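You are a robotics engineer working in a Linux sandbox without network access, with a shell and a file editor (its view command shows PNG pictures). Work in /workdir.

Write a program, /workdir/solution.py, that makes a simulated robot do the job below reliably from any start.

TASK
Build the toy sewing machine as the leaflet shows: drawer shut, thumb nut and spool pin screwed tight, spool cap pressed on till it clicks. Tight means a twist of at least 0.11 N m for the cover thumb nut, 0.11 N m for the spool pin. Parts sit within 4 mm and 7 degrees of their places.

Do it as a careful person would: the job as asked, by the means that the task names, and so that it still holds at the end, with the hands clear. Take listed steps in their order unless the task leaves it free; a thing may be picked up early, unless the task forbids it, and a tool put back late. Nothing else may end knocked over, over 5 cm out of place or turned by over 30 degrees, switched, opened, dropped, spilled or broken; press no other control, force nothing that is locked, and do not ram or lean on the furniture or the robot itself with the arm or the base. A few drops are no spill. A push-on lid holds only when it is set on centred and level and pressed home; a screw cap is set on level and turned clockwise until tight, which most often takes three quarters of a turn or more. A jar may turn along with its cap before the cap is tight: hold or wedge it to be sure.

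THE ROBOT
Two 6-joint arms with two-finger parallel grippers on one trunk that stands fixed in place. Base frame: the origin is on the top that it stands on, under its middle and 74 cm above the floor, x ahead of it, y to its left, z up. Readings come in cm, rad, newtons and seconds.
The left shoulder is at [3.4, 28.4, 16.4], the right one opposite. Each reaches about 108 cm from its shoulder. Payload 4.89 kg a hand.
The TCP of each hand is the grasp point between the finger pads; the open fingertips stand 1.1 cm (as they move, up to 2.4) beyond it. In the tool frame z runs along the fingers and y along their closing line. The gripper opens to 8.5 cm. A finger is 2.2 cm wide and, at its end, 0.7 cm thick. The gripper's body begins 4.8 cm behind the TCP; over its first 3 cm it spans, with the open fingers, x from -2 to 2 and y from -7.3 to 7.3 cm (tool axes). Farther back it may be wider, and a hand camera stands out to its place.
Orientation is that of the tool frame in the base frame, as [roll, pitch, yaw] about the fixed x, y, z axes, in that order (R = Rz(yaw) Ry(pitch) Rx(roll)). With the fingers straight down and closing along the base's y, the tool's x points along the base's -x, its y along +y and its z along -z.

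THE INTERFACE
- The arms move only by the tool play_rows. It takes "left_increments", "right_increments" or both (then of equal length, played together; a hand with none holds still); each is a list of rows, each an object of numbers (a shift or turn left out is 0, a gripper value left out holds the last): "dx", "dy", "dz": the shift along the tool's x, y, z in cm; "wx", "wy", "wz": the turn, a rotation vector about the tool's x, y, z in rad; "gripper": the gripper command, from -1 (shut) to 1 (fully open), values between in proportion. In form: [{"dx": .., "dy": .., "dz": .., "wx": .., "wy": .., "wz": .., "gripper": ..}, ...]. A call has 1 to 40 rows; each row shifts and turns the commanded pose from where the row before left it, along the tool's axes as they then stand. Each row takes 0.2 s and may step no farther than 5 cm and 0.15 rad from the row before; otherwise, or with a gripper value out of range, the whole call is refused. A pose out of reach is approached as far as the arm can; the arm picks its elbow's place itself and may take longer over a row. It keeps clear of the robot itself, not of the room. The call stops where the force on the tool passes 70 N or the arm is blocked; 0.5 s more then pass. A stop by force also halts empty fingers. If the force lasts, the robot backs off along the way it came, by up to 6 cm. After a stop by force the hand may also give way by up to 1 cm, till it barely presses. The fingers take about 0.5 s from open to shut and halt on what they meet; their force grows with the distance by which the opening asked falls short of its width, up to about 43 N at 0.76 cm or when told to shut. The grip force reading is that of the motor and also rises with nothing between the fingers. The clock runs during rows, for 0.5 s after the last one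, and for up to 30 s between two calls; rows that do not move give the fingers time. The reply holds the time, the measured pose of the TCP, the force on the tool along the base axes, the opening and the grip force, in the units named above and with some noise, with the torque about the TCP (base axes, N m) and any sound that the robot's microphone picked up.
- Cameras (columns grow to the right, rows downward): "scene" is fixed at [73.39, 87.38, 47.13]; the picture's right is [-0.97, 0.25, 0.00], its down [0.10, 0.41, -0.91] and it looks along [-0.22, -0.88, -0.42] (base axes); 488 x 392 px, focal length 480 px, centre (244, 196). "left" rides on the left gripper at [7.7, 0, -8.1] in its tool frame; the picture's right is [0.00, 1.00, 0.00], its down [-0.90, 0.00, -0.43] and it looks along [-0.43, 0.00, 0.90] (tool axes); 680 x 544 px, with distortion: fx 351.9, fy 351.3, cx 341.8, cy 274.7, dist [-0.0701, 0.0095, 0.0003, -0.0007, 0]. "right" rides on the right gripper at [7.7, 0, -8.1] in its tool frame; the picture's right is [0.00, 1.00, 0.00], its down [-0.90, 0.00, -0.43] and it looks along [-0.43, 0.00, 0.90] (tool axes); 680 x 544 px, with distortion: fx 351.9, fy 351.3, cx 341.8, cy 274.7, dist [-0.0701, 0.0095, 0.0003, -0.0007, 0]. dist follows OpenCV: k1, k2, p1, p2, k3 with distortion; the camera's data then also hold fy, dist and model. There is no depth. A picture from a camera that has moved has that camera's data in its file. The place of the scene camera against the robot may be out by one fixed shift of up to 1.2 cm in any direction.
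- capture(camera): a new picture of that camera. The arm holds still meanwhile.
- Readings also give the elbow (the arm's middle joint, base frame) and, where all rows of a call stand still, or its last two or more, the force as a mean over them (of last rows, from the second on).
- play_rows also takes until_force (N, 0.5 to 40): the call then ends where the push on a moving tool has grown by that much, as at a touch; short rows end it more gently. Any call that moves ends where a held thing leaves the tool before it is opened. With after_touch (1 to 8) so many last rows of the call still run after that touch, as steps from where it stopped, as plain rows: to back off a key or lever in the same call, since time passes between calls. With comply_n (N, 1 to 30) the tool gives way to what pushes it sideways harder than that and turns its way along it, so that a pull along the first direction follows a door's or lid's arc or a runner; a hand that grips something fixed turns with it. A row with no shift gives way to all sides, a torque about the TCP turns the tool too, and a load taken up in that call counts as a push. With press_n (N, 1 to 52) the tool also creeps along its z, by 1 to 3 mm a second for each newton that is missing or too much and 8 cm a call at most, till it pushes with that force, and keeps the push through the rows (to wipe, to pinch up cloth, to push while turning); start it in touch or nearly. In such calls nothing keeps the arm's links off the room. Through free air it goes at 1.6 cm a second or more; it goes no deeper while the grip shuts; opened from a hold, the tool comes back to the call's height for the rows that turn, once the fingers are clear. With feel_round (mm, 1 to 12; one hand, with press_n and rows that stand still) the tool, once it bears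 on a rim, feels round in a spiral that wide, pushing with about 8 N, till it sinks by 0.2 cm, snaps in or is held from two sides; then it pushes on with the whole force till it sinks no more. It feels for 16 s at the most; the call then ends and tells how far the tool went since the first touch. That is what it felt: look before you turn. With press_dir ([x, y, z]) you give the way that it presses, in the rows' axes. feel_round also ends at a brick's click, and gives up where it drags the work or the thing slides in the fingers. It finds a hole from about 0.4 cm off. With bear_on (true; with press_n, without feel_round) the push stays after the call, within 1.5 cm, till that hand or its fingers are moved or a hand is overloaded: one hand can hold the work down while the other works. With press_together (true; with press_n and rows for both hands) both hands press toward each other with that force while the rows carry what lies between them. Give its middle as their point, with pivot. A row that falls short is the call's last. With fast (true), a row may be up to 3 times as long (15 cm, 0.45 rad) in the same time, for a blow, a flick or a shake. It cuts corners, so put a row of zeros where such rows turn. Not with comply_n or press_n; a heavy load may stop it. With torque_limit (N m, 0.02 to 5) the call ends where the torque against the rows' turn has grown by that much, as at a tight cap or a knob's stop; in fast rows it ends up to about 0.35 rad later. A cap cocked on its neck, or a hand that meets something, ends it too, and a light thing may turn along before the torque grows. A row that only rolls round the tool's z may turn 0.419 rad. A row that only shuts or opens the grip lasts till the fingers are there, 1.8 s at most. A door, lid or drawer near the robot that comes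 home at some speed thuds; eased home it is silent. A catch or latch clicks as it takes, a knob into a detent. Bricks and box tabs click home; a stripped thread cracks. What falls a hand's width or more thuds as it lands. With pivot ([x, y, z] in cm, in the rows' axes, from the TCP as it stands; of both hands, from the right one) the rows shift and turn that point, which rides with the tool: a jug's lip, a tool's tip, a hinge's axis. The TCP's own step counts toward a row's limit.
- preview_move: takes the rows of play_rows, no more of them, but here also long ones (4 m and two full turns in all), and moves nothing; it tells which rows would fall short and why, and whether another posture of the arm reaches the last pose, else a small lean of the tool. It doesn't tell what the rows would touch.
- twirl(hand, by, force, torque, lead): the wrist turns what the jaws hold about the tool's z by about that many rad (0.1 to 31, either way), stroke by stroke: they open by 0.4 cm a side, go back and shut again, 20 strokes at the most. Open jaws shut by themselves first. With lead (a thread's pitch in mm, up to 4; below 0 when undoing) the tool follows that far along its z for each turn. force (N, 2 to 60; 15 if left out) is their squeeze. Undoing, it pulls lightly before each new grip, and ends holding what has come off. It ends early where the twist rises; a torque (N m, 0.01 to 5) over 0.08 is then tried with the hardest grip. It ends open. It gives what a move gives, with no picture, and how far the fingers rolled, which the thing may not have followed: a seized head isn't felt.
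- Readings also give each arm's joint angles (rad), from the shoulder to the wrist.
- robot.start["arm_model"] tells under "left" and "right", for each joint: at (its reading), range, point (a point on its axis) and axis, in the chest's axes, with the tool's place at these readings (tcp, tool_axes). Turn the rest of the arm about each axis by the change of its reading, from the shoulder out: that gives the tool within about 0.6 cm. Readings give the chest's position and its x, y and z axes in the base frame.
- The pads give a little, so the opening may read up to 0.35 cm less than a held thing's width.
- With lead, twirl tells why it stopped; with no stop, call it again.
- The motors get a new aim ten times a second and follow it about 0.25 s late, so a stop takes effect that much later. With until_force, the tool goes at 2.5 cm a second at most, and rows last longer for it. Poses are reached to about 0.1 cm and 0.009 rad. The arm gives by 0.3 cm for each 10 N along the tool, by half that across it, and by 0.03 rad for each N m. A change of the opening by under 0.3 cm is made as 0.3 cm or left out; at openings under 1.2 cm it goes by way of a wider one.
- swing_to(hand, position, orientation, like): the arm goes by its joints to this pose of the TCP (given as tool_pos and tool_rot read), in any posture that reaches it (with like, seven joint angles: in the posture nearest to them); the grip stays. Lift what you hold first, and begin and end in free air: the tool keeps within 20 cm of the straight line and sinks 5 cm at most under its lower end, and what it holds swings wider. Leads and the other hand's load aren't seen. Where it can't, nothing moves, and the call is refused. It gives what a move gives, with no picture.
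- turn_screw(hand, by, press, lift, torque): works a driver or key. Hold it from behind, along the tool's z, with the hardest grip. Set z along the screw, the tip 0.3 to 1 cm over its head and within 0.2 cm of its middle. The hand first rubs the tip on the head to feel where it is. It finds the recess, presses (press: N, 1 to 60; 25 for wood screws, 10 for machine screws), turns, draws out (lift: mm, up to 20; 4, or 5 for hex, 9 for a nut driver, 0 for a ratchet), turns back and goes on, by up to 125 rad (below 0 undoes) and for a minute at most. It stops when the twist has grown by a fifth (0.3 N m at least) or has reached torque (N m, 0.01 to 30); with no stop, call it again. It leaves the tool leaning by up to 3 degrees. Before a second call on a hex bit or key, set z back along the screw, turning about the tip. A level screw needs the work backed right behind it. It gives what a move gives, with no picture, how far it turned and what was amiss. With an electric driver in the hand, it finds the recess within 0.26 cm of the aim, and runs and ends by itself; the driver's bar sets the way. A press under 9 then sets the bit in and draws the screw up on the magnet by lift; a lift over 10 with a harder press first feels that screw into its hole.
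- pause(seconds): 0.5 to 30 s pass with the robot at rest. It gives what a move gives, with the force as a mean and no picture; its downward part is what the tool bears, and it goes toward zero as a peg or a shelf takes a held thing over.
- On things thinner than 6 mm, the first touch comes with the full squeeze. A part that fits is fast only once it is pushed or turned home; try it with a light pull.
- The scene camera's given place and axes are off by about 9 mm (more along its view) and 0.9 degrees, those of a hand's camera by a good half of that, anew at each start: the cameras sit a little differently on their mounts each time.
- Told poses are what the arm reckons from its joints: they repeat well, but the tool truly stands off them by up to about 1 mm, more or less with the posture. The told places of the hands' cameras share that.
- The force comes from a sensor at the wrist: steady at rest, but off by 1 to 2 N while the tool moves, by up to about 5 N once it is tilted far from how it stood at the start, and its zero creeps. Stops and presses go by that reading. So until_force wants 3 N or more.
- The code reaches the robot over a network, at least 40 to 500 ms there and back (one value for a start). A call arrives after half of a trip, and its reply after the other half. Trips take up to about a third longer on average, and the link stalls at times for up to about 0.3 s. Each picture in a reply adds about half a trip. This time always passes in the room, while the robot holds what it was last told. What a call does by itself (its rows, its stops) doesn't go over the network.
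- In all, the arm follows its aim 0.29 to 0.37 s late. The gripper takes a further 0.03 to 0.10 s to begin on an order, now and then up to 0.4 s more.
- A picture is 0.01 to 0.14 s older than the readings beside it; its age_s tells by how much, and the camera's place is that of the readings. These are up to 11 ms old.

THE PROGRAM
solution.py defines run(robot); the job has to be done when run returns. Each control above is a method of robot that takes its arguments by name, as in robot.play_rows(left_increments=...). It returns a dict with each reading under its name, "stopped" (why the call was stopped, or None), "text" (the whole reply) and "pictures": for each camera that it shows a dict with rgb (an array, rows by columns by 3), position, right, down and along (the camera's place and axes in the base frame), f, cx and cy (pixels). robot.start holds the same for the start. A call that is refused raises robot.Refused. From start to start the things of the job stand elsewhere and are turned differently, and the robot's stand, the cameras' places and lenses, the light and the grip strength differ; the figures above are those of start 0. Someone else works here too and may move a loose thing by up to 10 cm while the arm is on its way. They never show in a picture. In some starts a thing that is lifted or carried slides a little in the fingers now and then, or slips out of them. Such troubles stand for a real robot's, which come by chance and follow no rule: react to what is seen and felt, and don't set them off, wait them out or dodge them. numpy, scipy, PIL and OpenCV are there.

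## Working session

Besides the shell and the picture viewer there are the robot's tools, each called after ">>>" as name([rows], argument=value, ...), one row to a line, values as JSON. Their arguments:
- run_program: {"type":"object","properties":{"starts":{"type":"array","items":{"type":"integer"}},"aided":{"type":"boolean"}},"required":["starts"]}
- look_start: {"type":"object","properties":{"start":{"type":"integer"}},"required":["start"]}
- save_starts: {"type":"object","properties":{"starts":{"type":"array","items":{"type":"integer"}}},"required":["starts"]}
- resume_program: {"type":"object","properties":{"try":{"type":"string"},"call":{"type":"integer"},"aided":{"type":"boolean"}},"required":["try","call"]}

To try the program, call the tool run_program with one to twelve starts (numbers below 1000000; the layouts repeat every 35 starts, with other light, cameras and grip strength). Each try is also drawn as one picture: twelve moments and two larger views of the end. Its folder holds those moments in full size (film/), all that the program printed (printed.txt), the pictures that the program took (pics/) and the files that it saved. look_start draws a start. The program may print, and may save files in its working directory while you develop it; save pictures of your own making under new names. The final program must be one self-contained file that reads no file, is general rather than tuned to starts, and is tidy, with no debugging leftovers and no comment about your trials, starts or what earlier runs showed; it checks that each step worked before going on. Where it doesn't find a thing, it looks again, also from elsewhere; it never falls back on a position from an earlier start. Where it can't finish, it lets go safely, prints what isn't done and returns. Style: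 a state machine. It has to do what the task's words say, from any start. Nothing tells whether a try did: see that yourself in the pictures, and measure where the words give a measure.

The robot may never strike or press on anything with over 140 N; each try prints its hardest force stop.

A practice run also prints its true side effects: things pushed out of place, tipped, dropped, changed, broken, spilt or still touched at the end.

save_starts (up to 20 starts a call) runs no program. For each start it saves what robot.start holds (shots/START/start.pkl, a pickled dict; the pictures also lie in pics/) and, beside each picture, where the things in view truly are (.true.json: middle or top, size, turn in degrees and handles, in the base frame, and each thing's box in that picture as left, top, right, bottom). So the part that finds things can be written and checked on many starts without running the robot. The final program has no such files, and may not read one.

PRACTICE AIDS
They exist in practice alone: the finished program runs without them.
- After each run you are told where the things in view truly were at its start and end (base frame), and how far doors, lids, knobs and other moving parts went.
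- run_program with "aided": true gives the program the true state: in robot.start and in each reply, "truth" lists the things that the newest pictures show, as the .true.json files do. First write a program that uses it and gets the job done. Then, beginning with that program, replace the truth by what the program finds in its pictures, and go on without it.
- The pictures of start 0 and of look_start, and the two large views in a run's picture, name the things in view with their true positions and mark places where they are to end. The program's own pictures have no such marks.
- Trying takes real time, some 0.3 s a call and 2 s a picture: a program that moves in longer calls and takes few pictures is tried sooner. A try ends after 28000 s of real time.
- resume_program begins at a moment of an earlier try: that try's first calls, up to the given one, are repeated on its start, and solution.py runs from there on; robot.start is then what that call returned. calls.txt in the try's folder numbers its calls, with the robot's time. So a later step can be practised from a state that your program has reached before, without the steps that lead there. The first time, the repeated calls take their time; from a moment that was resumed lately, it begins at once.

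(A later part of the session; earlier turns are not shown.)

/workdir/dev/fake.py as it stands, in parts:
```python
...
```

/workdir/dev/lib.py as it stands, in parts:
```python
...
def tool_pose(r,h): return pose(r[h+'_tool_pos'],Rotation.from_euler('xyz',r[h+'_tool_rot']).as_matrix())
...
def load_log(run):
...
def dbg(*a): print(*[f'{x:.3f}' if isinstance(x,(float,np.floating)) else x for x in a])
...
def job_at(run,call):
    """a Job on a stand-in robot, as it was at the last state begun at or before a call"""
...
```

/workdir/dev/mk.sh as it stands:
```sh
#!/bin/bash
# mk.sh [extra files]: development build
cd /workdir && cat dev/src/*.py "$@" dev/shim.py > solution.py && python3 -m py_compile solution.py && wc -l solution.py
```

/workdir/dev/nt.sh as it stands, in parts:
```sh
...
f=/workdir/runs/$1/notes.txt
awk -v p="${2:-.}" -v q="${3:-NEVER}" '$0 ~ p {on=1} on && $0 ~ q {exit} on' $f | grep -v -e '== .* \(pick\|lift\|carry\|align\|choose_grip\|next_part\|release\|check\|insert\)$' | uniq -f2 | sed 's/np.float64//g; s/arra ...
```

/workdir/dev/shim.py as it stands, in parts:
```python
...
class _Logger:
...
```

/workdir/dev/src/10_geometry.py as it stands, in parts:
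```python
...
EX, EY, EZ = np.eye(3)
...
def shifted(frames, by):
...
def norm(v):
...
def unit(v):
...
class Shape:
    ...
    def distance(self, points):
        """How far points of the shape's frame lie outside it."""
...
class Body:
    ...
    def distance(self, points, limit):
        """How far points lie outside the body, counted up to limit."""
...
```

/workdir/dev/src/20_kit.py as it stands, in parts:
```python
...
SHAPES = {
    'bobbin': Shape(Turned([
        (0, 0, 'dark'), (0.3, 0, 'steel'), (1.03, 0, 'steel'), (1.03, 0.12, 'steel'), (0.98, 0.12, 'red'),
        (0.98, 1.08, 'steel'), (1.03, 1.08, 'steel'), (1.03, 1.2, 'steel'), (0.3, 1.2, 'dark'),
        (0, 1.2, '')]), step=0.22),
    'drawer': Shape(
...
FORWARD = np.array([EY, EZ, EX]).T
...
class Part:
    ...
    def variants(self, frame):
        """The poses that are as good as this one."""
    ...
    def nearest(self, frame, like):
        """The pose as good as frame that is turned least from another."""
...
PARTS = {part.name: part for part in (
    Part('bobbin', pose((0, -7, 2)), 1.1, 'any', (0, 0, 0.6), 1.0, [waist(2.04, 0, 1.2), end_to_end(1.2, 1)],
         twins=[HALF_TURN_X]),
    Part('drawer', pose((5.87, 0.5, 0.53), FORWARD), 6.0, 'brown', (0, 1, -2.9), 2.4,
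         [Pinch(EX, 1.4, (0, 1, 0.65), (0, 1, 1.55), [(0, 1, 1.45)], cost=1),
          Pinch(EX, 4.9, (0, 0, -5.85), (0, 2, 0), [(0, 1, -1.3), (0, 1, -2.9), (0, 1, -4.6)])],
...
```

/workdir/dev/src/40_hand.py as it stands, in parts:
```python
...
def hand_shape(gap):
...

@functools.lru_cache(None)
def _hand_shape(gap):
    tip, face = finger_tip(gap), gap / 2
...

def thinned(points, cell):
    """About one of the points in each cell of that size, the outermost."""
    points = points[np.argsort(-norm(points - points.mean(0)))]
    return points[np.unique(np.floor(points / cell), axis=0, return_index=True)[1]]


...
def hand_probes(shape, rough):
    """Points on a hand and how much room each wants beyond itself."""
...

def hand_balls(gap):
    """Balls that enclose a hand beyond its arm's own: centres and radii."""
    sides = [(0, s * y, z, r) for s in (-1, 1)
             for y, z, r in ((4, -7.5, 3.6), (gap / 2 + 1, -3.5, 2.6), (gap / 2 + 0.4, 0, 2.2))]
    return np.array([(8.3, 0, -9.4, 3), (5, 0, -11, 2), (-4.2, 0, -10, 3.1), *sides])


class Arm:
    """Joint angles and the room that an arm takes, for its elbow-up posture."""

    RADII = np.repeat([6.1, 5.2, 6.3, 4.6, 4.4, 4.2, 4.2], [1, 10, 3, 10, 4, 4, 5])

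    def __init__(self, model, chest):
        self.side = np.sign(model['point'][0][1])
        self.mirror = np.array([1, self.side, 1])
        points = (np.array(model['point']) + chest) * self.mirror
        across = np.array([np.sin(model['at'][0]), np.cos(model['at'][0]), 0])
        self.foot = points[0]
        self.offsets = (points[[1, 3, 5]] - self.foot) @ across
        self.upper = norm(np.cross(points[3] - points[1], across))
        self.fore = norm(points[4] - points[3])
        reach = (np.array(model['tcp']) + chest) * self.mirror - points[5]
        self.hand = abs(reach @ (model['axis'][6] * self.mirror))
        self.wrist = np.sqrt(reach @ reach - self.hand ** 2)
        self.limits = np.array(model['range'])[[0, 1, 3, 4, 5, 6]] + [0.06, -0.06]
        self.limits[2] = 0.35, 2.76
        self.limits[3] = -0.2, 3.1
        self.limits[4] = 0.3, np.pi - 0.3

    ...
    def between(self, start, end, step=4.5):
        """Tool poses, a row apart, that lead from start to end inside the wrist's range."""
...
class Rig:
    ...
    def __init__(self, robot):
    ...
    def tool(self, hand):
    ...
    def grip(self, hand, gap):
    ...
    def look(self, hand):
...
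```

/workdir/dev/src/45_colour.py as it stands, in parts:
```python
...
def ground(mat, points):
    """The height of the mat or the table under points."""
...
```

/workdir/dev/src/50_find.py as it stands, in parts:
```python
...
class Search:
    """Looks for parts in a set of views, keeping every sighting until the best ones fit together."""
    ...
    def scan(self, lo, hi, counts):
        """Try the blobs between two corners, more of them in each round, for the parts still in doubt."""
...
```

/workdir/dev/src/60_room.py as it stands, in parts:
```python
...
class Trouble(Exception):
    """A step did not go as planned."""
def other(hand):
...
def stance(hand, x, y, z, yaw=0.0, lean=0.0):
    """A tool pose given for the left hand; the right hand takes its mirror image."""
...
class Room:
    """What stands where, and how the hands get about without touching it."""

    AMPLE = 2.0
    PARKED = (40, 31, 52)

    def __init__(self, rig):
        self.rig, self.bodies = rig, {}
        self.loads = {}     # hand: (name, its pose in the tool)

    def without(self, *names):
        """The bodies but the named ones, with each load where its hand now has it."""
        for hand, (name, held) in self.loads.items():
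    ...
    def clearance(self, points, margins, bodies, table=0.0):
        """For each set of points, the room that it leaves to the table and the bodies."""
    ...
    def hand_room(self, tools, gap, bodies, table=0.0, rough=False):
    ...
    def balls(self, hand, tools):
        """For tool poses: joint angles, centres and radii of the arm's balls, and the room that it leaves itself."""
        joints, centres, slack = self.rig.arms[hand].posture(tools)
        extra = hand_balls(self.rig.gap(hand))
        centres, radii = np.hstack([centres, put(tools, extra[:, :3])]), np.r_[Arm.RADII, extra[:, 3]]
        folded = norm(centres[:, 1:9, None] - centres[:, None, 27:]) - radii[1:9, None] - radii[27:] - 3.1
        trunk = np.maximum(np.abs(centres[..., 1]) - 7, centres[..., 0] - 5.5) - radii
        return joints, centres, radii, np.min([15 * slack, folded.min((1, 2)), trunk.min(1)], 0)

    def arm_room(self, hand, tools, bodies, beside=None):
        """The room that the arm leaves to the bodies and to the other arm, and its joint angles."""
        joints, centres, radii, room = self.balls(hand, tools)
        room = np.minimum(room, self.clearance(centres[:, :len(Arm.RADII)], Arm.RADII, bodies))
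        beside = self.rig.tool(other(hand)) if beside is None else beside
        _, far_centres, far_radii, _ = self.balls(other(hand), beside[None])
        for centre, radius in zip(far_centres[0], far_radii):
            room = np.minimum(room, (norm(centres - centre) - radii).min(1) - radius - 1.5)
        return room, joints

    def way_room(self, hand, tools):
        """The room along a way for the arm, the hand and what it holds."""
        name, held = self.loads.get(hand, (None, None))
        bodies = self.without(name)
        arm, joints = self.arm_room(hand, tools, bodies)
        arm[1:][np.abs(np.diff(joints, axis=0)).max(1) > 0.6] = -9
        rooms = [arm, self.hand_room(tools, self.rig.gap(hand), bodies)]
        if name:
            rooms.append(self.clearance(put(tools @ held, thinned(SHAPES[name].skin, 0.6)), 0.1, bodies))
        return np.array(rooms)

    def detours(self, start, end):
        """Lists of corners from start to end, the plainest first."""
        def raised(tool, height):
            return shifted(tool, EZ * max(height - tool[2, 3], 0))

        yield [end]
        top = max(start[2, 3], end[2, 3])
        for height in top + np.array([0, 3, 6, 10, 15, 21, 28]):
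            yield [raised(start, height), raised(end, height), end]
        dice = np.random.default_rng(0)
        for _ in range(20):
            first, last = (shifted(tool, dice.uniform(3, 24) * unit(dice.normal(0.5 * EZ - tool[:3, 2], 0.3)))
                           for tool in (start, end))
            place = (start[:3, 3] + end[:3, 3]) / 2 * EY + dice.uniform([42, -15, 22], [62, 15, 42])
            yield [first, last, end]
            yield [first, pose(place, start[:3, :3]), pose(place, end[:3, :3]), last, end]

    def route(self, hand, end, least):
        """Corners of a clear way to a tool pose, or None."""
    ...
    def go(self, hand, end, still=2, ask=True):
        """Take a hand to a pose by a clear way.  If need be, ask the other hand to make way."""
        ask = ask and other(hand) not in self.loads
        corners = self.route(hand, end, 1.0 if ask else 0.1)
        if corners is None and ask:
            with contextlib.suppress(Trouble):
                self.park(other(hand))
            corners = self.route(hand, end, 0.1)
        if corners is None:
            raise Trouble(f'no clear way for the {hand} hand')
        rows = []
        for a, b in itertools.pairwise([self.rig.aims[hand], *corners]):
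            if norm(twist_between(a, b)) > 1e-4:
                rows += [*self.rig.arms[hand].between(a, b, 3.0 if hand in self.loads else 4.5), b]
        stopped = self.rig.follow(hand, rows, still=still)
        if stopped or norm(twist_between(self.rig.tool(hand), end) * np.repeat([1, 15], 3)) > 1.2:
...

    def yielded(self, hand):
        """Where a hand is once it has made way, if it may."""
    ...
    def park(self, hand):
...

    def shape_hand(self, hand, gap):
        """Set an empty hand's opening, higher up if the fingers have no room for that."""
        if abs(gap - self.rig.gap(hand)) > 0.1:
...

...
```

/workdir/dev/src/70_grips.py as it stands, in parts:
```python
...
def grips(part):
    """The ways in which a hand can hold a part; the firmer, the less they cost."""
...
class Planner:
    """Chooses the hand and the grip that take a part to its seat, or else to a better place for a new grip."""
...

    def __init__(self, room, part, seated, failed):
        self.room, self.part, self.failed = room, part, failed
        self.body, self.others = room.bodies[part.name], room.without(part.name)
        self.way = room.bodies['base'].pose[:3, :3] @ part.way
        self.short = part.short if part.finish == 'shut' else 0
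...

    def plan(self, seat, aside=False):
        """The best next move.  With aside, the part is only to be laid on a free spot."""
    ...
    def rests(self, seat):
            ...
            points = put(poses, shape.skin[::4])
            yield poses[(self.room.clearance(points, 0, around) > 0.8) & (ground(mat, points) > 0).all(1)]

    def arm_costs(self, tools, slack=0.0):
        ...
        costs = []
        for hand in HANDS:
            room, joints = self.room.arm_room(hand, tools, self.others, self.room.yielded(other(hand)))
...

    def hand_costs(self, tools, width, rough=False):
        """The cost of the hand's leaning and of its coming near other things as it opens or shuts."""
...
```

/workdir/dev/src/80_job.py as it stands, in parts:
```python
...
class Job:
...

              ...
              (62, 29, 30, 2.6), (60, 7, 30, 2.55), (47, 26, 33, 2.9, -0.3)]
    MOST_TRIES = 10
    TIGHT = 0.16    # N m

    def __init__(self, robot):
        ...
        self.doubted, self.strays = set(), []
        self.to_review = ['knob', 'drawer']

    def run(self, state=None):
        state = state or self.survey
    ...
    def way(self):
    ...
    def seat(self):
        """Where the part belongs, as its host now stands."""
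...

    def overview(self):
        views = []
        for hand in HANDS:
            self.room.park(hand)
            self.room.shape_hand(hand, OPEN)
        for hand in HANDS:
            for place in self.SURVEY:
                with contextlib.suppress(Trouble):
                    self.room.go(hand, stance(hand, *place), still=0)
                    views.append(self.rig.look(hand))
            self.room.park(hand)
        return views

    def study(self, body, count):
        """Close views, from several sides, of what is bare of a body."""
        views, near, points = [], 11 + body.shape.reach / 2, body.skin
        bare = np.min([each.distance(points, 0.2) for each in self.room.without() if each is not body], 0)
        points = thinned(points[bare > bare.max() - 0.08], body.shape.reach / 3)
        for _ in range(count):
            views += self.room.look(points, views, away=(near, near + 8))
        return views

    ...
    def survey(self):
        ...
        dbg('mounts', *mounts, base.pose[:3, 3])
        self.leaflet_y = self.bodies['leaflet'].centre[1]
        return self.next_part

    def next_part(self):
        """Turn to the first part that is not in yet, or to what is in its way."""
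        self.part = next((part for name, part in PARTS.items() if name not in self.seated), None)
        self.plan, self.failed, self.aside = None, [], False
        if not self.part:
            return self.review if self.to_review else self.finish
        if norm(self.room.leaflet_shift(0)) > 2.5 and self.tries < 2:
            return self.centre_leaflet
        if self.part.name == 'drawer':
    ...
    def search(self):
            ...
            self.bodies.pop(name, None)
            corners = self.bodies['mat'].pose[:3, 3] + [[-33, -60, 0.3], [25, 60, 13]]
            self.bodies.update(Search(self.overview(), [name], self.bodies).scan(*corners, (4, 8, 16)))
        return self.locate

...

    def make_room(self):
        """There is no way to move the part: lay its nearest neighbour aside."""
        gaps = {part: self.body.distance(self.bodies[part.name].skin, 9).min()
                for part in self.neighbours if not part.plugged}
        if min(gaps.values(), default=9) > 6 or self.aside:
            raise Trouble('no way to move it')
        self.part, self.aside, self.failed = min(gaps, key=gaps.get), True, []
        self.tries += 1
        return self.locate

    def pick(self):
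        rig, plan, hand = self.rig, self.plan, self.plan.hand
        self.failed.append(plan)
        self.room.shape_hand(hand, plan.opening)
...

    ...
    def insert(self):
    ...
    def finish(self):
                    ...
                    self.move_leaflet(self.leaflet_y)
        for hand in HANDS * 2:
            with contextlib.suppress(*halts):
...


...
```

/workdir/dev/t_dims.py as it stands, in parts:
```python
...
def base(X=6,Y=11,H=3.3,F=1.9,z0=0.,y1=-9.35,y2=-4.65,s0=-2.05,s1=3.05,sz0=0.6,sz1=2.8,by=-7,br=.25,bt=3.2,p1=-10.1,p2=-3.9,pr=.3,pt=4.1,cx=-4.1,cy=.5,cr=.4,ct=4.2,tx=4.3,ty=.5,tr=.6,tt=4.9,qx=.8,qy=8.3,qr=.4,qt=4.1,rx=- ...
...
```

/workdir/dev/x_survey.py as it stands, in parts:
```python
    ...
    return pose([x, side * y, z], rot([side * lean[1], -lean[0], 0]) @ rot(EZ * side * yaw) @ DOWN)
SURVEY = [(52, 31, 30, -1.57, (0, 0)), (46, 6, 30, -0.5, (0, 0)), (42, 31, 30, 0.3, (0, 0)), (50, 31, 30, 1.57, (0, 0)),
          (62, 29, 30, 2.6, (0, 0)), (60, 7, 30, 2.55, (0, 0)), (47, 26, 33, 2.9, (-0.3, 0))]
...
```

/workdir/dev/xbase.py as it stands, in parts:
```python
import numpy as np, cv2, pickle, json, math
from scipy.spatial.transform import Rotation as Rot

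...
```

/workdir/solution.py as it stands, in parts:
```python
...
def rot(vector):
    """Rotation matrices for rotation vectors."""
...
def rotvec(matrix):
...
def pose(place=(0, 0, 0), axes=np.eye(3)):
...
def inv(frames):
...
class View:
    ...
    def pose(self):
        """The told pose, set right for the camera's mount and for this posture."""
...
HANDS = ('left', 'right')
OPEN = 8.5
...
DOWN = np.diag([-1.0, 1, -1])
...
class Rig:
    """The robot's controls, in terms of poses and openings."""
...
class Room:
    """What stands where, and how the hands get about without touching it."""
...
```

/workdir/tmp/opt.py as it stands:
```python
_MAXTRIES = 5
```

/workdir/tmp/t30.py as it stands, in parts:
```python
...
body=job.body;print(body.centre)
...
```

```bash
cd /workdir && cat > tmp/t34.py <<'E'
import sys;sys.path.insert(0,'dev')
from t_plan import *
job=job_at('021_start13',502);room=job.room;rig=job.rig
def gap(r):
    rig.reading=r
    _,a,ra,_=room.balls('left',rig.tool('left')[None]);_,b,rb,_=room.balls('right',rig.tool('right')[None])
    D=norm(a[0][:,None]-b[0])-ra[:,None]-rb;i,j=np.unravel_index(D.argmin(),D.shape);return D.min(),i,j,a[0][i],b[0][j]
L=load_log('runs/021_start13')
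for i in (500,501,502,503): 
    if 'left_tool_pos' in L[i][2]: print(i,gap(L[i][2]),rig.tool('left')[:3,[0,2]].T.ravel(),rig.tool('right')[:3,[0,2]].T.ravel())
print(L[502][1], L[502][2]['stopped']);print(L[503][1]['left_increments'][:2], L[503][2]['stopped'])
G=[]
for run in glob.glob('runs/01[2-9]*')+glob.glob('runs/02*'):
    try: L=load_log(run)
    except Exception: continue
    for i,(n,k,r) in enumerate(L):
        if 'left_tool_pos' in r: g=gap(r);G.append((g[0],g[1],g[2],run,i))
G.sort();seen=set()
for g in G[:200]:
    if (g[3],round(g[0])) not in seen: seen.add((g[3],round(g[0])));print(g)
print(rig.arms['left'].hand,rig.arms['left'].wrist,rig.arms['left'].upper,rig.arms['left'].fore)
p=hand_probes(hand_shape(4.4),False);print([(m,(p[:,3]==m).sum()) for m in (0,.1,.7)])
p=hand_probes(hand_shape(4.4),True);print([(m,(p[:,3]==m).sum()) for m in (0,.1,.7)])
E
python3 tmp/t34.py | sed 's/np.float64//g;s/np.int64//g' | cut -c1-600
```

```text
500 ((9.782591805291514), (11), (32), array([30.409, 23.567, 49.59 ]), array([34.598,  3.88 , 47.083])) [ 0.301 -0.951  0.07  -0.664 -0.262 -0.7  ] [-0.583  0.798 -0.154  0.156 -0.077 -0.985]
502 ((4.148598583567419), (11), (32), array([30.41 , 23.559, 49.585]), array([32.291, 12.128, 40.621])) [ 0.301 -0.951  0.07  -0.664 -0.262 -0.7  ] [-0.641  0.76  -0.108  0.156 -0.009 -0.988]
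503 ((4.1803936949465585), (11), (32), array([30.41 , 23.559, 49.585]), array([32.344, 12.068, 40.656])) [ 0.301 -0.951  0.07  -0.664 -0.262 -0.7  ] [-0.642  0.76  -0.106  0.154 -0.007 -0.988]
{'right_increments': [{'dx': 3.293384181318128, 'dy': 1.1795044104113046, 'dz': 1.706613367639239, 'wx': -0.013533150775092437, 'wy': 0.016693976827367566, 'wz': -0.021233712962296033}, {'dx': 3.2387675929689124, 'dy': 1.2252838715264787, 'dz': 1.7774147291649633, 'wx': -0.013921497524866515, 'wy': 0.016371493406287657, 'wz': -0.021233396161953272}, {'dx': 3.1826191087931903, 'dy': 1.268230050545334, 'dz': 1.8473406166106194, 'wx': -0.014302172162178746, 'wy': 0.016039984147204412, 'wz': -0.021233210495888832}, {'dx': 3.125076053975599, 'dy': 1.308284870872491, 'dz': 1.9163584111683205, 'wx': 
[{'dx': -0.1867945053241975, 'dy': -1.1664600826221552, 'dz': -3.3701415664869714, 'wx': -0.0011810658823148872, 'wy': -0.0014688904054758237, 'wz': 0.0004674878905655174}, {'dx': -0.19229003595209626, 'dy': -1.1623904656802395, 'dz': -3.371238412972687, 'wx': -0.0011830957301472986, 'wy': -0.001467300057642129, 'wz': 0.00046757909598507994}] None
((-1.2780141883906748), (45), (43), 'runs/021_start0', 342)
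((-0.4045202352503141), (37), (42), 'runs/021_start13', 356)
((-0.3270125688485126), (45), (40), 'runs/012_start23', 108)
((-0.06117831761000225), (37), (28), 'runs/012_start2', 108)
((0.033174334983131715), (39), (40), 'runs/016_start2', 204)
((0.131894256880158), (42), (32), 'runs/015_start2', 444)
((0.47704851079082955), (45), (39), 'runs/021_start0', 430)
((0.6101914737966032), (37), (42), 'runs/021_start13', 358)
((0.6113533979270454), (41), (39), 'runs/012_start2', 111)
((0.6347738063707982), (45), (39), 'runs/021_start0', 429)
((0.6441586704077529), (24), (39), 'runs/015_start2', 508)
((0.965029172277807), (45), (40), 'runs/012_start23', 109)
((1.3421120245102283), (40), (45), 'runs/021_start1', 252)
((1.4411869444335355), (40), (45), 'runs/021_start12', 456)
((1.50531868891674), (40), (45), 'runs/021_start12', 457)
((1.507559363274408), (41), (39), 'runs/012_start2', 112)
((1.511070153475993), (45), (42), 'runs/012_start23', 115)
((1.5668590478620992), (44), (37), 'runs/015_start23', 114)
((1.5868228318363093), (40), (45), 'runs/021_start1', 254)
((1.6060973001772836), (43), (39), 'runs/021_start13', 466)
((1.6105925430220842), (24), (39), 'runs/015_start2', 506)
((1.6175393545393977), (44), (37), 'runs/017_start3', 117)
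((1.7375479592927734), (20), (32), 'runs/016_start2', 0)
((1.7496132347032183), (45), (40), 'runs/017_start11', 173)
((1.844421373815313), (24), (40), 'runs/021_start19', 95)
((2.115534081837059), (40), (45), 'runs/021_start0', 142)
((2.1605642858698175), (37), (27), 'runs/017_start9', 132)
((2.5039169038823195), (37), (45), 'runs/015_start23', 235)
((2.5118702843811866), (39), (40), 'runs/016_start2', 280)
((2.539553552856631), (37), (43), 'runs/014_start23', 44)
((2.5483893282823313), (34), (28), 'runs/021_start13', 408)
((2.551368190319463), (43), (44), 'runs/021_start0', 338)
((2.5756296125528304), (39), (39), 'runs/017_start3', 111)
((2.584391795487116), (45), (41), 'runs/017_start11', 175)
((2.6068888300497886), (39), (37), 'runs/021_start12', 267)
((2.6602789846249357), (37), (43), 'runs/012_start23', 44)
((2.711365482437746), (32), (40), 'runs/017_start9', 280)
((2.711605053189961), (40), (40), 'runs/015_start2', 227)
((2.756166973800156), (42), (40), 'runs/021_start1', 160)
24.206003999999993 10.007675571879014 42.507418430664 39.19904335567388
[(0, (30)), (0.1, (386)), (0.7, (266))]
[(0, (8)), (0.1, (36)), (0.7, (28))]
```

```bash
cd /workdir && cat > tmp/e1.py <<'E'
from dev.ed import *
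between(40,'@functools.lru_cache(None)\ndef hand_probes','def hand_balls','''def spaced(points, apart):
    """Some of the points, the outermost first, such that each of the rest has one that near."""
    points = points[np.argsort(-norm(points - points.mean(0)), kind='stable')]
    tree, kept = KDTree(points), np.ones(len(points), bool)
    for i, point in enumerate(points):
        if kept[i]:
            kept[tree.query_ball_point(point, apart)] = False
            kept[i] = True
    return points[kept]


@functools.lru_cache(None)
def hand_probes(shape, rough):
    """Points on a hand and how much room each wants beyond itself."""
    skin, tip = shape.skin[shape.skin[:, 2] > -13], shape.hi[2]
    low, high = skin[:, 2] > tip - 0.01, skin[:, 2] < -5.2
    spacings = (1.0, 2.0, 3.5) if rough else (0.05, 0.7, 1.0)
    groups = [spaced(skin[which], apart) for which, apart in zip((low, ~low & ~high, high), spacings)]
    return np.vstack([np.c_[points, np.full(len(points), margin)] for points, margin in zip(groups, (0, 0.1, 0.65))])


''')
between(40,'def thinned','def spaced','')
sub(10,'from scipy.spatial.transform','from scipy.spatial import KDTree\nfrom scipy.spatial.transform')
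E
python3 tmp/e1.py; grep -n 'thinned' dev/src/*.py | cut -c1-170
```

```text
dev/src/60_room.py:77:            rooms.append(self.clearance(put(tools @ held, thinned(SHAPES[name].skin, 0.6)), 0.1, bodies))
dev/src/80_job.py:106:        points = thinned(points[bare > bare.max() - 0.08], body.shape.reach / 3)
dev/src/80_job.py:143:                    and view.sees(thinned(body.skin, 0.8), others).mean() > 0.7][-2:]
dev/src/80_job.py:223:                close += self.room.look(thinned(base.skin, 2.5), close, [hand], (16, 24))
dev/src/80_job.py:367:        points = thinned(self.body.skin, 1.0)
```

```bash
cd /workdir && sed -i 's/def spaced(/def thinned(/; s/\[spaced(/[thinned(/' dev/src/40_hand.py && cat > tmp/e2.py <<'E'
from dev.ed import *
sub(60,'thinned(SHAPES[name].skin, 0.6)','thinned(SHAPES[name].skin, 0.5)')
sub(80,'body.shape.reach / 3)','body.shape.reach / 4)')
sub(80,'thinned(base.skin, 2.5)','thinned(base.skin, 2.0)')
sub(80,'thinned(self.body.skin, 1.0)','thinned(self.body.skin, 0.7)')
between(60,"        folded = norm(","    def way_room",'''        trunk = np.maximum(np.abs(centres[..., 1]) - 7, centres[..., 0] - 5.5) - radii
        radii = radii + Arm.SHUNNED * (np.arange(len(radii)) < 14)
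        folded = norm(centres[:, 1:9, None] - centres[:, None, 27:]) - radii[1:9, None] - radii[27:]
        return joints, centres, radii, np.min([15 * slack, folded.min((1, 2)), trunk.min(1)], 0)

    def arm_room(self, hand, tools, bodies, beside=None):
        """The room that the arm leaves to the bodies and to the other arm, and its joint angles.

        Seen from above the forearms may not cross, or neither could get out again.
        """
        joints, centres, radii, room = self.balls(hand, tools)
        room = np.minimum(room, self.clearance(centres[:, :len(Arm.RADII)], Arm.RADII, bodies))
        beside = self.rig.tool(other(hand)) if beside is None else beside
        _, far_centres, far_radii, _ = self.balls(other(hand), beside[None])
        for centre, radius in zip(far_centres[0], far_radii):
            room = np.minimum(room, (norm(centres - centre) - radii).min(1) - radius - 1.5)
        crossing = norm(centres[:, 14:24, None, :2] - far_centres[0, 14:24, :2]).min((1, 2)) - 4
        return np.minimum(room, crossing), joints

''')
sub(40,"4, 4, 5])\n","4, 4, 5])\n    SHUNNED = 3.1   # how much farther the robot keeps itself from an upper arm\n")
between(60,"        if corners is None and ask:","        if corners is None:\n            raise",'''        if corners is None and ask:
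            with contextlib.suppress(Trouble):
                self.make_way(other(hand))
            corners = self.route(hand, end, 0.1)
''')
sub(60,"    def shape_hand(",'''    def make_way(self, hand):
        """Park a hand, after the other one if that bars its way."""
        try:
            self.park(hand)
        except Trouble:
            self.park(other(hand))
            self.park(hand)

    def shape_hand(''')
sub(60,'''        for _ in range(20):
            first, last = (shifted(tool, dice.uniform(3, 24) * unit(dice.normal(0.5 * EZ - tool[:3, 2], 0.3)))''','''        for scatter in np.linspace(0.2, 0.9, 24):
            first, last = (shifted(tool, dice.uniform(3, 24) * unit(dice.normal(0.5 * EZ - tool[:3, 2], scatter)))''')
E
python3 tmp/e2.py; python3 tmp/t30.py | cut -c1-200; cat > tmp/t35.py <<'E'
import sys;sys.path.insert(0,'dev')
from t_plan import *
for r in (False,True):
    t=time.time();p=hand_probes(hand_shape(4.4),r);print([(m,(p[:,3]==m).sum()) for m in (0,.1,.65)],time.time()-t)
job=job_at('021_start13',524);room=job.room;rig=job.rig
L=load_log('runs/021_start13');t=tool_pose(L[516][2],'left');print(room.hand_room(t[None],4.4,room.without('nut')))
P=Planner(room,job.part,job.seated,[]);t=time.time();pl=P.plan(job.seat());print(pl and (pl.cost,pl.final,pl.start@pl.grip.tool),time.time()-t)
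G=grips(job.part);starts=job.part.variants(job.body.pose);print(len(G),len(starts))
for w in {g.width for g in G}:
    tools=(starts@np.array([g.tool for g in G if g.width==w])[:,None]).reshape(-1,4,4);tools=tools[tools[:,2,2]<0.03]
    tools=tools[np.isfinite(P.hand_costs(tools,w,True))]
    print(w,len(tools))
    if not len(tools): continue
    c=P.hand_costs(tools,w);tools=tools[np.isfinite(c)];c=c[np.isfinite(c)];print(len(tools))
    if not len(tools): continue
    j,ce,ra,self_=room.balls('left',tools);ar=room.arm_room('left',tools,P.others,room.yielded('right'))[0]
    for i in np.argsort(c-10*np.minimum(ar,1))[:12]: print(round(c[i],2),tools[i][:3,2],tools[i][:3,0],self_[i].round(1),ar[i].round(1),j[i])
E
python3 tmp/t35.py
```

```text
left [45.74 -8.62  8.72] [-0.109  0.114 -0.987] [ 0.951  0.3   -0.071] 2.89 [0.336 2.   ] [[ 0.702  0.553  1.507  1.902  1.587 -2.138]] [2.699]
park True 0.6635963916778564
right [57.34 10.39 18.72] [-0.284  0.147 -0.947] [0.292 0.954 0.061] 8.5 [0.336 2.   ] [[0.521 0.666 1.069 1.553 1.298 2.353]] [7.668]
park False 0.6295785903930664
[58.932 10.692  1.754]
left 1.6728185848191133 [55.8    5.91   8.628] [-0.363  0.021 -0.931] [-8.265  2.   ] False
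left 1.6706117969275103 [57.099  8.577  8.314] [-0.183 -0.102 -0.978] [-7.134  2.   ] False
left 1.661132773539454 [56.731  0.983  8.504] [-0.078 -0.123 -0.989] [-7.127  2.   ] False
left 1.6547672885610907 [56.171  0.315  7.615] [ 0.067  0.037 -0.997] [-2.754  2.   ] False
right 1.6993725116505976 [62.198  9.157  8.022] [-0.009 -0.182 -0.983] [-7.571  2.   ] False
right 1.6815354744876805 [64.99   8.879  7.9  ] [ 0.129 -0.011 -0.992] [-7.382  2.   ] False
right 1.6810259755985355 [55.941  6.251  9.384] [-0.146 -0.456 -0.878] [-5.595  2.   ] False
right 1.6804489368280848 [59.285  4.822  9.164] [ 0.159 -0.407 -0.9  ] [-7.984  2.   ] False
[(0, np.int64(30)), (0.1, np.int64(242)), (0.65, np.int64(310))] 0.07813453674316406
[(0, np.int64(6)), (0.1, np.int64(34)), (0.65, np.int64(29))] 0.0027170181274414062
[-1.042]
None 7.5691375732421875
1764 48
1.4 0
2.44 1220
552
0.92 [ 0.147 -0.204 -0.968] [ 0.559 -0.79   0.251] -0.0 -0.0 [-0.448 -0.342  2.76   2.463  1.321  1.744]
0.92 [ 0.147 -0.204 -0.968] [ 0.559 -0.79   0.251] -0.0 -0.0 [-0.448 -0.342  2.76   2.463  1.321  1.744]
1.17 [ 0.147 -0.204 -0.968] [ 0.559 -0.79   0.251] -0.0 -0.0 [-0.446 -0.335  2.762  2.473  1.321  1.746]
1.17 [ 0.147 -0.204 -0.968] [ 0.559 -0.79   0.251] -0.0 -0.0 [-0.446 -0.335  2.762  2.473  1.321  1.746]
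1.03 [ 0.147 -0.204 -0.968] [ 0.559 -0.79   0.251] -0.1 -0.1 [-0.459 -0.348  2.764  2.458  1.32   1.733]
1.03 [ 0.147 -0.204 -0.968] [ 0.559 -0.79   0.251] -0.1 -0.1 [-0.459 -0.348  2.764  2.458  1.32   1.733]
1.58 [ 0.147 -0.204 -0.968] [ 0.559 -0.79   0.251] -0.0 -0.0 [-0.445 -0.328  2.763  2.481  1.321  1.747]
1.58 [ 0.147 -0.204 -0.968] [ 0.559 -0.79   0.251] -0.0 -0.0 [-0.445 -0.328  2.763  2.481  1.321  1.747]
2.3 [ 0.147 -0.204 -0.968] [-0.559  0.79  -0.251] -0.0 -0.0 [-0.448 -0.342  2.76   2.463  1.321 -1.397]
2.3 [ 0.147 -0.204 -0.968] [-0.559  0.79  -0.251] -0.0 -0.0 [-0.448 -0.342  2.76   2.463  1.321 -1.397]
1.49 [ 0.147 -0.204 -0.968] [ 0.559 -0.79   0.251] -0.1 -0.1 [-0.457 -0.341  2.766  2.468  1.32   1.734]
1.49 [ 0.147 -0.204 -0.968] [ 0.559 -0.79   0.251] -0.1 -0.1 [-0.457 -0.341  2.766  2.468  1.32   1.734]
```

View /workdir/shots/13/pics/000_scene.png

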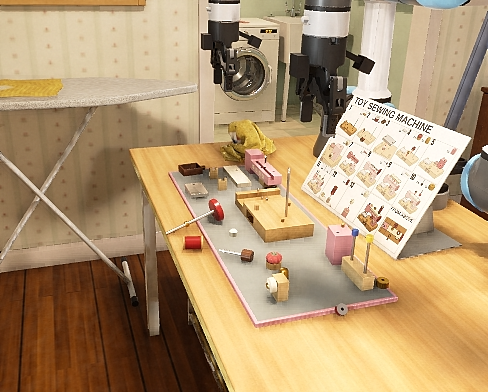

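```bash
cd /workdir && python3 - <<'E'
import pickle
r=pickle.load(open('shots/13/start.pkl','rb'));print(r['arm_model']['left']['range'])
import glob
for i in range(24):
    r=pickle.load(open(f'shots/{i}/start.pkl','rb'));print(i,r['left_tool_pos'],r['right_tool_pos'],end=' | ')
E
cat dev/fake.py; ls start0/pics
```

```text
[[-2.96706, 2.96706], [-1.65806, 1.95477], [0.0, 0.0], [0.03491, 2.86234], [-1.15192, 4.76475], [-2.96706, 2.96706], [-3.05433, 3.05433]]
0 [42.37, 21.33, 33.69] [60.01, -18.49, 32.03] | 1 [59.58, 19.65, 29.09] [40.66, -24.48, 33.0] | 2 [47.45, 29.95, 34.21] [53.76, -15.84, 34.38] | 3 [61.7, 23.18, 28.22] [58.86, -36.36, 31.6] | 4 [38.61, 27.58, 35.49] [53.45, -17.17, 35.77] | 5 [61.79, 21.96, 30.26] [43.79, -18.23, 27.39] | 6 [39.56, 26.1, 28.14] [55.06, -10.73, 28.71] | 7 [50.84, 23.76, 34.37] [59.92, -20.4, 30.05] | 8 [48.99, 27.33, 26.36] [52.91, -18.63, 36.74] | 9 [46.65, 31.25, 26.6] [61.83, -23.6, 26.38] | 10 [55.76, 34.67, 33.38] [54.21, -14.2, 25.94] | 11 [63.95, 10.18, 25.85] [56.02, -40.53, 31.07] | 12 [54.94, 11.38, 30.64] [60.93, -27.45, 28.98] | 13 [49.27, 26.85, 33.16] [52.89, -18.72, 30.78] | 14 [57.47, 37.56, 29.4] [54.8, -12.09, 32.37] | 15 [50.94, 23.57, 28.92] [56.7, -22.43, 30.25] | 16 [25.72, 29.12, 35.68] [55.75, -6.57, 31.57] | 17 [49.79, 25.9, 29.72] [46.67, -8.59, 36.35] | 18 [68.65, 40.19, 26.76] [52.94, -18.56, 34.31] | 19 [45.47, 32.89, 32.03] [55.78, -5.46, 30.58] | 20 [63.25, 29.46, 31.56] [53.13, -18.03, 34.91] | 21 [50.14, 40.71, 35.04] [54.94, -11.34, 32.47] | 22 [63.25, 35.14, 33.98] [54.26, -14.16, 35.48] | 23 [54.29, 13.99, 32.97] [51.69, -37.0, 30.98] | """kinematic stand-in for the robot: replays a survey's pictures, then repeats the last"""
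import sys;sys.path.insert(0,'dev')
from lib import *
class Fake:
    class Refused(Exception): pass
    def __init__(s,run):
        s.L=load_log(run);s.start=s.L[0][2];s.r=dict(s.start);s.pics={h:[r['pictures'][h] for n,k,r in s.L if n=='capture' and k['camera']==h] for h in HANDS};s.rows=0
    def capture(s,camera):
        p=s.pics[camera].pop(0) if len(s.pics[camera])>1 else s.pics[camera][0]
        return {'pictures':{camera:with_rgb(p)}}
    def play_rows(s,**k):
        for h in HANDS:
            T=tool_pose(s.r,h)
            for r in k.get(h+'_increments',[]):
                d=np.array([r.get(a,0) for a in('dx','dy','dz','wx','wy','wz')],float);assert norm(d[:3])<=5 and norm(d[3:])<=.15
                T=T@pose(d[:3],rot(d[3:]));s.rows+=1
            s.r=dict(s.r);s.r[h+'_tool_pos']=T[:3,3];s.r[h+'_tool_rot']=Rotation.from_matrix(T[:3,:3]).as_euler('xyz')
        return s.r
if __name__=='__main__':
    sys.path.insert(0,'/workdir');import solution
    F=Fake(SURVEYS[int(sys.argv[1])]);os.chdir('tmp');solution.run(F);print(F.rows*0.2)
000_left.json
000_left.png
000_right.json
000_right.png
000_scene.json
000_scene.png
```

```bash
cd /workdir && python3 - <<'E'
from dev.ed import *
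sub(60,"PARKED = (40, 31, 52)","PARKED = (33, 55, 46, 0.6)")
E
python3 tmp/t35.py | sed -n 3,9p; cat > tmp/t36.py <<'E'
import sys;sys.path.insert(0,'dev')
from t_plan import *
job=job_at('021_start13',524);room=job.room
for h in HANDS:
    t=stance(h,*room.PARKED)[None];j,c,r,s=room.balls(h,t);print(j,s,c[0].max(0),c[0].min(0))
E
python3 tmp/t36.py; time python3 dev/t_plan.py "*range(24),"
```

```text
[-1.042]
None 7.487292528152466
1764 48
1.4 0
2.44 1220
552
0.92 [ 0.147 -0.204 -0.968] [ 0.559 -0.79   0.251] -0.0 -0.0 [-0.448 -0.342  2.76   2.463  1.321  1.744]
[[-0.912 -0.465  1.621  1.156  1.571 -0.312]] [4.339] [36.466 58.301 72.206] [-5.133 17.639 16.41 ]
[[-0.912 -0.465  1.621  1.156  1.571 -0.312]] [4.323] [ 36.466 -17.623  72.201] [ -5.124 -58.301  16.41 ]
{'bobbin': 1744, 'drawer': 3164, 'plate': 3376, 'pincushion': 916, 'thimble': 1778, 'pillar': 4718, 'knob': 783, 'arm': 1992, 'shaft': 1741, 'cover': 3458, 'nut': 1764, 'pin': 1578, 'needle bar': 780, 'presser bar': 780, 'spool': 1700, 'cap': 1744} 6.695429563522339
0 L4.8>0.0: | ASIDE pincushion 1.1 | ASIDE cap 1.6 | thimble l c5.2 g1.8 43/45 [19s]
1 L-8.4>-0.0: [14s]
2 L1.1: [11s]
3 L1.0: | pin l REST c5.8 g1.3 45/45 [16s]
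4 L9.6>0.0: | ASIDE cap 1.5 [13s]
5 L-5.0>-0.0: | ASIDE cap 1.6 | thimble l c4.9 g1.5 30/60 [26s]
6 L2.9>0.0: | thimble l c5.0 g1.6 58/30 [13s]
7 L0.4: | ASIDE cap 1.6 [14s]
8 L5.1>0.0: [11s]
9 L11.5>0.0: | ASIDE pillar 0.4 | ASIDE cap 1.5 | pin l REST c5.8 g1.1 30/60 [18s]
10 L-6.9>-0.0: | ASIDE cap 1.6 | thimble l REST c8.6 g1.1 2/0 | thimble l c4.7 g1.5 30/60 [21s]
11 L-2.6>-0.0: | ASIDE cap 1.6 [14s]
12 L-5.6>-0.0: | bobbin l REST c9.7 g1.5 15/0 | bobbin l c6.9 g2.3 60/30 | thimble l c5.7 g1.1 15/75 [32s]
13 L2.9>0.0: | ASIDE shaft 1.0 | ASIDE cap 1.5 | NONE nut [21s]
14 L0.2: | ASIDE cap 1.5 | pin l REST c5.7 g1.3 45/45 [15s]
15 L6.7>0.0: | ASIDE cap 1.5 [12s]
16 L4.2>0.0: | bobbin l c6.3 g2.0 12/45 [15s]
17 L1.0: | ASIDE cap 1.5 [12s]
18 L-2.0: | ASIDE pillar 0.4 | thimble l c4.7 g1.5 30/60 [19s]
19 L10.1>0.0: | ASIDE cap 1.5 | thimble l c4.5 g1.6 54/30 | pin l REST c5.7 g1.3 45/45 [17s]
20 L5.4>0.0: [13s]
21 L9.0>0.0: | ASIDE pillar 0.4 [17s]
22 L-2.7>-0.0: | ASIDE cap 1.6 [14s]
23 L0.5: | ASIDE pincushion 1.1 [15s]
real	3m26.830s
user	6m30.360s
sys	0m7.648s
```

```bash
cd /workdir && cat > tmp/t37.py <<'E'
import sys;sys.path.insert(0,'dev')
from lib import *
out=[]
for f in glob.glob('runs/*/log.pkl'):
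    try: L=pickle.load(open(f,'rb'))
    except Exception: continue
    for i,l in enumerate(L):
        if not isinstance(l,tuple): break
        n,k,r=l
        for h in HANDS:
            if h+'_joint angles' in r and r[h+'_joint angles'][3]>2.68: out.append((r[h+'_joint angles'][3],f[5:16],i,h,[x for x in r['text'].split('\n') if 'reach' in x or 'short' in x][:1]))
        if n=='preview_move' and 'short' in r.get('text',''): print(f,i,r['text'][:300])
for o in sorted(out)[::-1][:12]: print(str(o)[:300])
E
python3 tmp/t37.py | head -40
```

```text
(no output)
```

```bash
cd /workdir && grep -h -o 'row [0-9]*: [^;)]*' runs/*/notes.txt runs/*/printed.txt runs/*/calls.txt 2>/dev/null | sed 's/row [0-9]*: //' | sort | uniq -c; sed -i 's/>2.68/>2.55/' tmp/t37.py; python3 tmp/t37.py | head; ls runs | head -30; cat runs/018_start19/printed.txt | head -30
```

```text
      2 joint 6 at its end (1 is at the shoulder
      2 the arm would meet the other arm
(2.648, '021_start13', 531, 'left', [])
(2.646, '021_start13', 541, 'left', [])
(2.646, '021_start13', 529, 'left', [])
(2.644, '021_start13', 539, 'left', [])
(2.644, '021_start13', 519, 'left', [])
(2.642, '021_start13', 527, 'left', [])
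(2.639, '021_start13', 507, 'left', [])
(2.63, '021_start13', 516, 'left', [])
(2.628, '021_start13', 523, 'left', [])
(2.628, '021_start13', 517, 'left', [])
002_start1
004_start0
005_start9
006_start1
007_start1
008_start0
008_start16
008_start3
008_start5
009_start1
009_start10
009_start11
009_start12
009_start13
009_start14
009_start2
009_start4
009_start6
009_start7
009_start8
009_start9
010_start15
010_start17
010_start18
010_start19
010_start20
010_start21
010_start22
010_start23
010_start35
Traceback (most recent call last):
  File "solution.py", line 2303, in run
    _run(_LOG)
    ~~~~^^^^^^
  File "solution.py", line 2265, in run
    room.go('right', stance('right', 47, 10, 36, 2.9, -0.4))
    ~~~~~~~^^^^^^^^^^^^^^^^^^^^^^^^^^^^^^^^^^^^^^^^^^^^^^^^^
  File "solution.py", line 1462, in go
    raise Trouble(f'no clear way for the {hand} hand')
<run_path>.Trouble: no clear way for the right hand

calls 2 cpu 1
```

```bash
cd /workdir && cat > tmp/x1.py <<'E'
def run(robot):
    global _LOG
    _LOG = _Logger(robot)
    rig = Rig(robot); room = Room(rig)
    for lean in (0.26, 0.35, 0.45, 0.55):
      for yaw in (0.9, -2.2):
        t = pose((35.4, 33.7, 3.7), rot(lean * np.array([-0.81, -0.58, 0])) @ rot(yaw * EZ) @ DOWN)
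        tools = np.array([rig.tool('left'), *rig.arms['left'].between(rig.tool('left'), t)])
        rows = [dict(zip(('dx', 'dy', 'dz', 'wx', 'wy', 'wz'), map(float, [*s[:3, 3], *rotvec(s[:3, :3])]))) for s in inv(tools[:-1]) @ tools[1:]]
        j, c, r, s = room.balls('left', t[None])
        print(lean, yaw, t[:3, 2], j, s, robot.preview_move(left_increments=rows)['text'][:330])
E
cat dev/src/*.py dev/shim.py tmp/x1.py > solution.py
```

```text
(no output)
```

>>> run_program(starts=[13], aided=true)

```text
start 13: the program ran to its end; ended at 2 s after 8 calls; force stops 0; side effects: none; picture: runs/022_start13/film.png
truly, at the start (base frame, cm): toy drawer middle [56.5, -36.0, 2.0], turned -84.0 degrees; toy bobbin middle [47.2, 38.7, 1.2], turned -104.0 degrees; toy needle plate middle [59.5, -20.0, 2.2], turned 90.0 degrees; toy thimble middle [53.1, 25.7, 2.1], turned -65.0 degrees; toy pincushion middle [53.4, 21.0, 2.5], turned 4.0 degrees; toy pillar middle [38.9, 21.8, 4.9], turned -99.0 degrees; tension knob middle [57.4, 31.5, 4.0], turned 90.0 degrees; toy arm middle [38.5, -25.6, 4.6], turned 90.0 degrees; handwheel shaft middle [64.9, -1.8, 2.2], turned -169.0 degrees; top cover middle [45.5, -28.0, 1.7], turned 90.0 degrees; needle bar middle [39.0, 27.4, 6.0], turned 90.0 degrees; presser bar middle [39.0, 32.6, 6.7], turned 90.0 degrees; toy spool middle [67.2, 7.3, 1.5], turned 77.0 degrees; cover thumb nut middle [35.4, 33.7, 1.7], turned 80.0 degrees; spool pin middle [60.0, 15.6, 2.3], turned 53.0 degrees; spool cap middle [57.2, 5.5, 1.7], turned 135.0 degrees
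truly, at the end (base frame, cm): toy drawer middle [56.5, -36.0, 2.0], turned -84.0 degrees; toy bobbin middle [47.2, 38.7, 1.2], turned -104.0 degrees; toy needle plate middle [59.5, -20.0, 2.2], turned 90.0 degrees; toy thimble middle [53.1, 25.7, 2.1], turned -65.0 degrees; toy pincushion middle [53.4, 21.0, 2.5], turned 4.0 degrees; toy pillar middle [38.9, 21.8, 4.9], turned -99.0 degrees; tension knob middle [57.4, 31.5, 4.0], turned 90.0 degrees; toy arm middle [38.5, -25.6, 4.6], turned 90.0 degrees; handwheel shaft middle [64.9, -1.8, 2.2], turned -169.0 degrees; top cover middle [45.5, -28.0, 1.7], turned 90.0 degrees; needle bar middle [39.0, 27.4, 6.0], turned 90.0 degrees; presser bar middle [39.0, 32.6, 6.7], turned 90.0 degrees; toy spool middle [67.2, 7.3, 1.5], turned 77.0 degrees; cover thumb nut middle [35.4, 33.7, 1.7], turned 80.0 degrees; spool pin middle [60.0, 15.6, 2.3], turned 53.0 degrees; spool cap middle [57.2, 5.5, 1.7], turned 135.0 degrees
0.26 0.9 [ 0.149 -0.208 -0.967] [[-0.415 -0.292  2.757  2.519  1.317  0.492]] [0.043] every row is in reach
0.26 -2.2 [ 0.149 -0.208 -0.967] [[-0.415 -0.292  2.757  2.519  1.317 -2.608]] [0.043] every row is in reach
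0.35 0.9 [ 0.199 -0.278 -0.94 ] [[-0.51  -0.333  2.797  2.504  1.224  0.397]] [-1.063] left hand would fall short: row 8 (row 8: the arm would meet the robot's body; short by 0.8 cm and 0.017 rad; no clear posture reaches the last pose from here; it does with the tool turned by [-0.157, -0.209, 0.017] rad about the base axes)
0.35 -2.2 [ 0.199 -0.278 -0.94 ] [[-0.51  -0.333  2.797  2.504  1.224 -2.703]] [-1.063] left hand would fall short: row 16 (row 16: the arm would meet the robot's body; short by 0.9 cm and 0.052 rad; no clear posture reaches the last pose from here; it does with the tool turned by [0.157, 0.209, -0.035] rad about the base axes)
0.45 0.9 [ 0.252 -0.352 -0.901] [[-0.622 -0.378  2.836  2.458  1.122  0.278]] [-2.505] left hand would fall short: row 8 (row 8: the arm would meet the robot's body; short by 2.2 cm and 0.07 rad; no clear posture reaches the last pose from here; it does with the tool turned by [-0.192, 0.14, -0.105] rad about the base axes)
0.45 -2.2 [ 0.252 -0.352 -0.901] [[-0.622 -0.378  2.836  2.458  1.122 -2.822]] [-2.505] left hand would fall short: row 17 (row 17: the arm would meet the robot's body; short by 2.0 cm and 0.14 rad; no clear posture reaches the last pose from here; it does with the tool turned by [0.157, 0.209, -0.035] rad about the base axes)
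0.55 0.9 [ 0.303 -0.424 -0.854] [[-0.737 -0.423  2.869  2.377  1.027  0.143]] [-3.66] left hand would fall short: row 8 (row 8: the arm would meet the robot's body; short by 3.4 cm and 0.105 rad; another posture of the arm reaches the last pose)
0.55 -2.2 [ 0.303 -0.424 -0.854] [[-0.737 -0.423  2.869  2.377  1.027 -2.957]] [-3.66] left hand would fall short: row 16, 17 (row 16: the arm would meet the robot's body; short by 1.5 cm and 0.105 rad; another posture of the arm reaches the last pose)
```

```bash
cd /workdir && python3 - <<'E'
from dev.ed import *
sub(40,"SHUNNED = 3.1 ","SHUNNED = 2.8 ")
sub(40,"self.limits[2] = 0.35, 2.76","self.limits[2, 0] = 0.35")
E
python3 tmp/t35.py | sed -n 3,14p
```

```text
[-1.042]
(np.float64(6.452594259252018), False, array([[ 0.559, -0.816,  0.147, 34.917],
       [-0.79 , -0.578, -0.204, 34.359],
       [ 0.251, -0.002, -0.968,  3.981],
       [ 0.   ,  0.   ,  0.   ,  1.   ]])) 4.43913459777832
1764 48
1.4 0
2.44 1220
552
0.92 [ 0.147 -0.204 -0.968] [ 0.559 -0.79   0.251] 0.6 0.6 [-0.448 -0.342  2.76   2.463  1.321  1.744]
0.92 [ 0.147 -0.204 -0.968] [ 0.559 -0.79   0.251] 0.6 0.6 [-0.448 -0.342  2.76   2.463  1.321  1.744]
1.17 [ 0.147 -0.204 -0.968] [ 0.559 -0.79   0.251] 0.6 0.6 [-0.446 -0.335  2.762  2.473  1.321  1.746]
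```

```bash
cd /workdir && cat > tmp/e3.py <<'E'
from dev.ed import *
sub(20,"pose((5.87, 0.5, 0.53), FORWARD)","pose((5.87, 0.5, 0.57), FORWARD)")
between(80,"    def overview(self):","    def study(",'''    def overview(self):
        """Views of the whole table, from other places each time."""
        views, turn = [], next(self.overviews) % 3
        for hand in HANDS:
            self.room.make_way(hand)
            self.room.shape_hand(hand, OPEN)
        for hand in HANDS:
            for place in np.array(self.SURVEY) - turn * np.array([0, 0, 2, 0.2, 0]):
                with contextlib.suppress(Trouble):
                    self.room.go(hand, stance(hand, *place), still=0)
                    views.append(self.rig.look(hand))
            self.room.park(hand)
        return views

    def find_anywhere(self, names):
        """Look all over the table for the named parts."""
        corners = self.bodies['mat'].pose[:3, 3] + [[-33, -60, 0.3], [25, 60, 13]]
        self.bodies.update(Search(self.overview(), names, self.bodies).scan(*corners, (4, 8, 16)))
        dbg('find_anywhere', names, [n in self.bodies for n in names])

''')
between(80,"    SURVEY = [","    MOST_TRIES",'''    SURVEY = [(52, 31, 30, -1.57, 0), (46, 6, 30, -0.5, 0), (42, 31, 30, 0.3, 0), (50, 31, 30, 1.57, 0),
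              (62, 29, 30, 2.6, 0), (60, 7, 30, 2.55, 0), (47, 26, 33, 2.9, -0.3)]
''')
sub(80,"        self.to_review = ['knob', 'drawer']\n","        self.to_review = ['knob', 'drawer']\n        self.overviews = itertools.count()\n")
sub(80,"""        self.leaflet_y = self.bodies['leaflet'].centre[1]
        return self.next_part
""","""        self.leaflet_y = self.bodies['leaflet'].centre[1]
        return self.find_missing

    def find_missing(self):
        \"\"\"A part that has not been seen may be in the way of the others: look again.\"\"\"
        for _ in range(2):
            missing = [name for name in PARTS if name not in self.bodies]
            if missing:
                self.find_anywhere(missing)
        return self.next_part
""")
sub(80,"""            corners = self.bodies['mat'].pose[:3, 3] + [[-33, -60, 0.3], [25, 60, 13]]
            self.bodies.update(Search(self.overview(), [name], self.bodies).scan(*corners, (4, 8, 16)))
""","""            self.find_anywhere([name])
""")
between(80,"    def make_room(self):","    def pick(",'''    def make_room(self):
        """There is no way to move the part: lay aside the neighbour that hinders it, or else the nearest."""
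        gaps = {part: self.body.distance(self.bodies[part.name].skin, 9).min() for part in self.neighbours}
        near = [part for part in sorted(gaps, key=gaps.get) if gaps[part] < 9]
        if self.aside or not near:
            raise Trouble('no way to move it')
        hindering = (part for part in near
                     if Planner(self.room, self.part, self.seated, [], part.name).plan(self.seat()))
        self.part, self.aside, self.failed = next(hindering, near[0]), True, []
        self.tries += 1
        return self.locate

''')
sub(70,"def __init__(self, room, part, seated, failed):","def __init__(self, room, part, seated, failed, ignored=None):")
sub(70,"room.without(part.name)\n","room.without(part.name, ignored)\n")
sub(70,"""            yield poses[(self.room.clearance(points, 0, around) > 0.8) & (ground(mat, points) > 0).all(1)]""","""            on_tip = self.part.plugged & (poses[:, 2, 2] > 0.5)
            yield poses[(self.room.clearance(points, 0, around) > 0.8) & (ground(mat, points) > 0).all(1) & ~on_tip]""")
sub(80,"""                self.room.park(hand)
        missing""","""                self.room.make_way(hand)
        missing""")
sub(80,"for hand in HANDS * 2:","for hand in HANDS:")
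E
python3 tmp/e3.py; dev/mk.sh tmp/opt.py; python3 - <<'E'
import sys;sys.path.insert(0,'dev')
from lib import *
print([n for n,p in PARTS.items() if p.plugged])
for s in (19,12,0,1,13):
    L=load_log(f'runs/021_start{s}');last=None
    for i,(n,k,r) in enumerate(L):
        for t in r.get('truth') or []:
            if 'eaflet' in t['name'] and (last is None or t['centre']!=last): print(s,i,t);last=t['centre']
E
```

```text
2563 solution.py
['knob', 'needle bar', 'presser bar']
```

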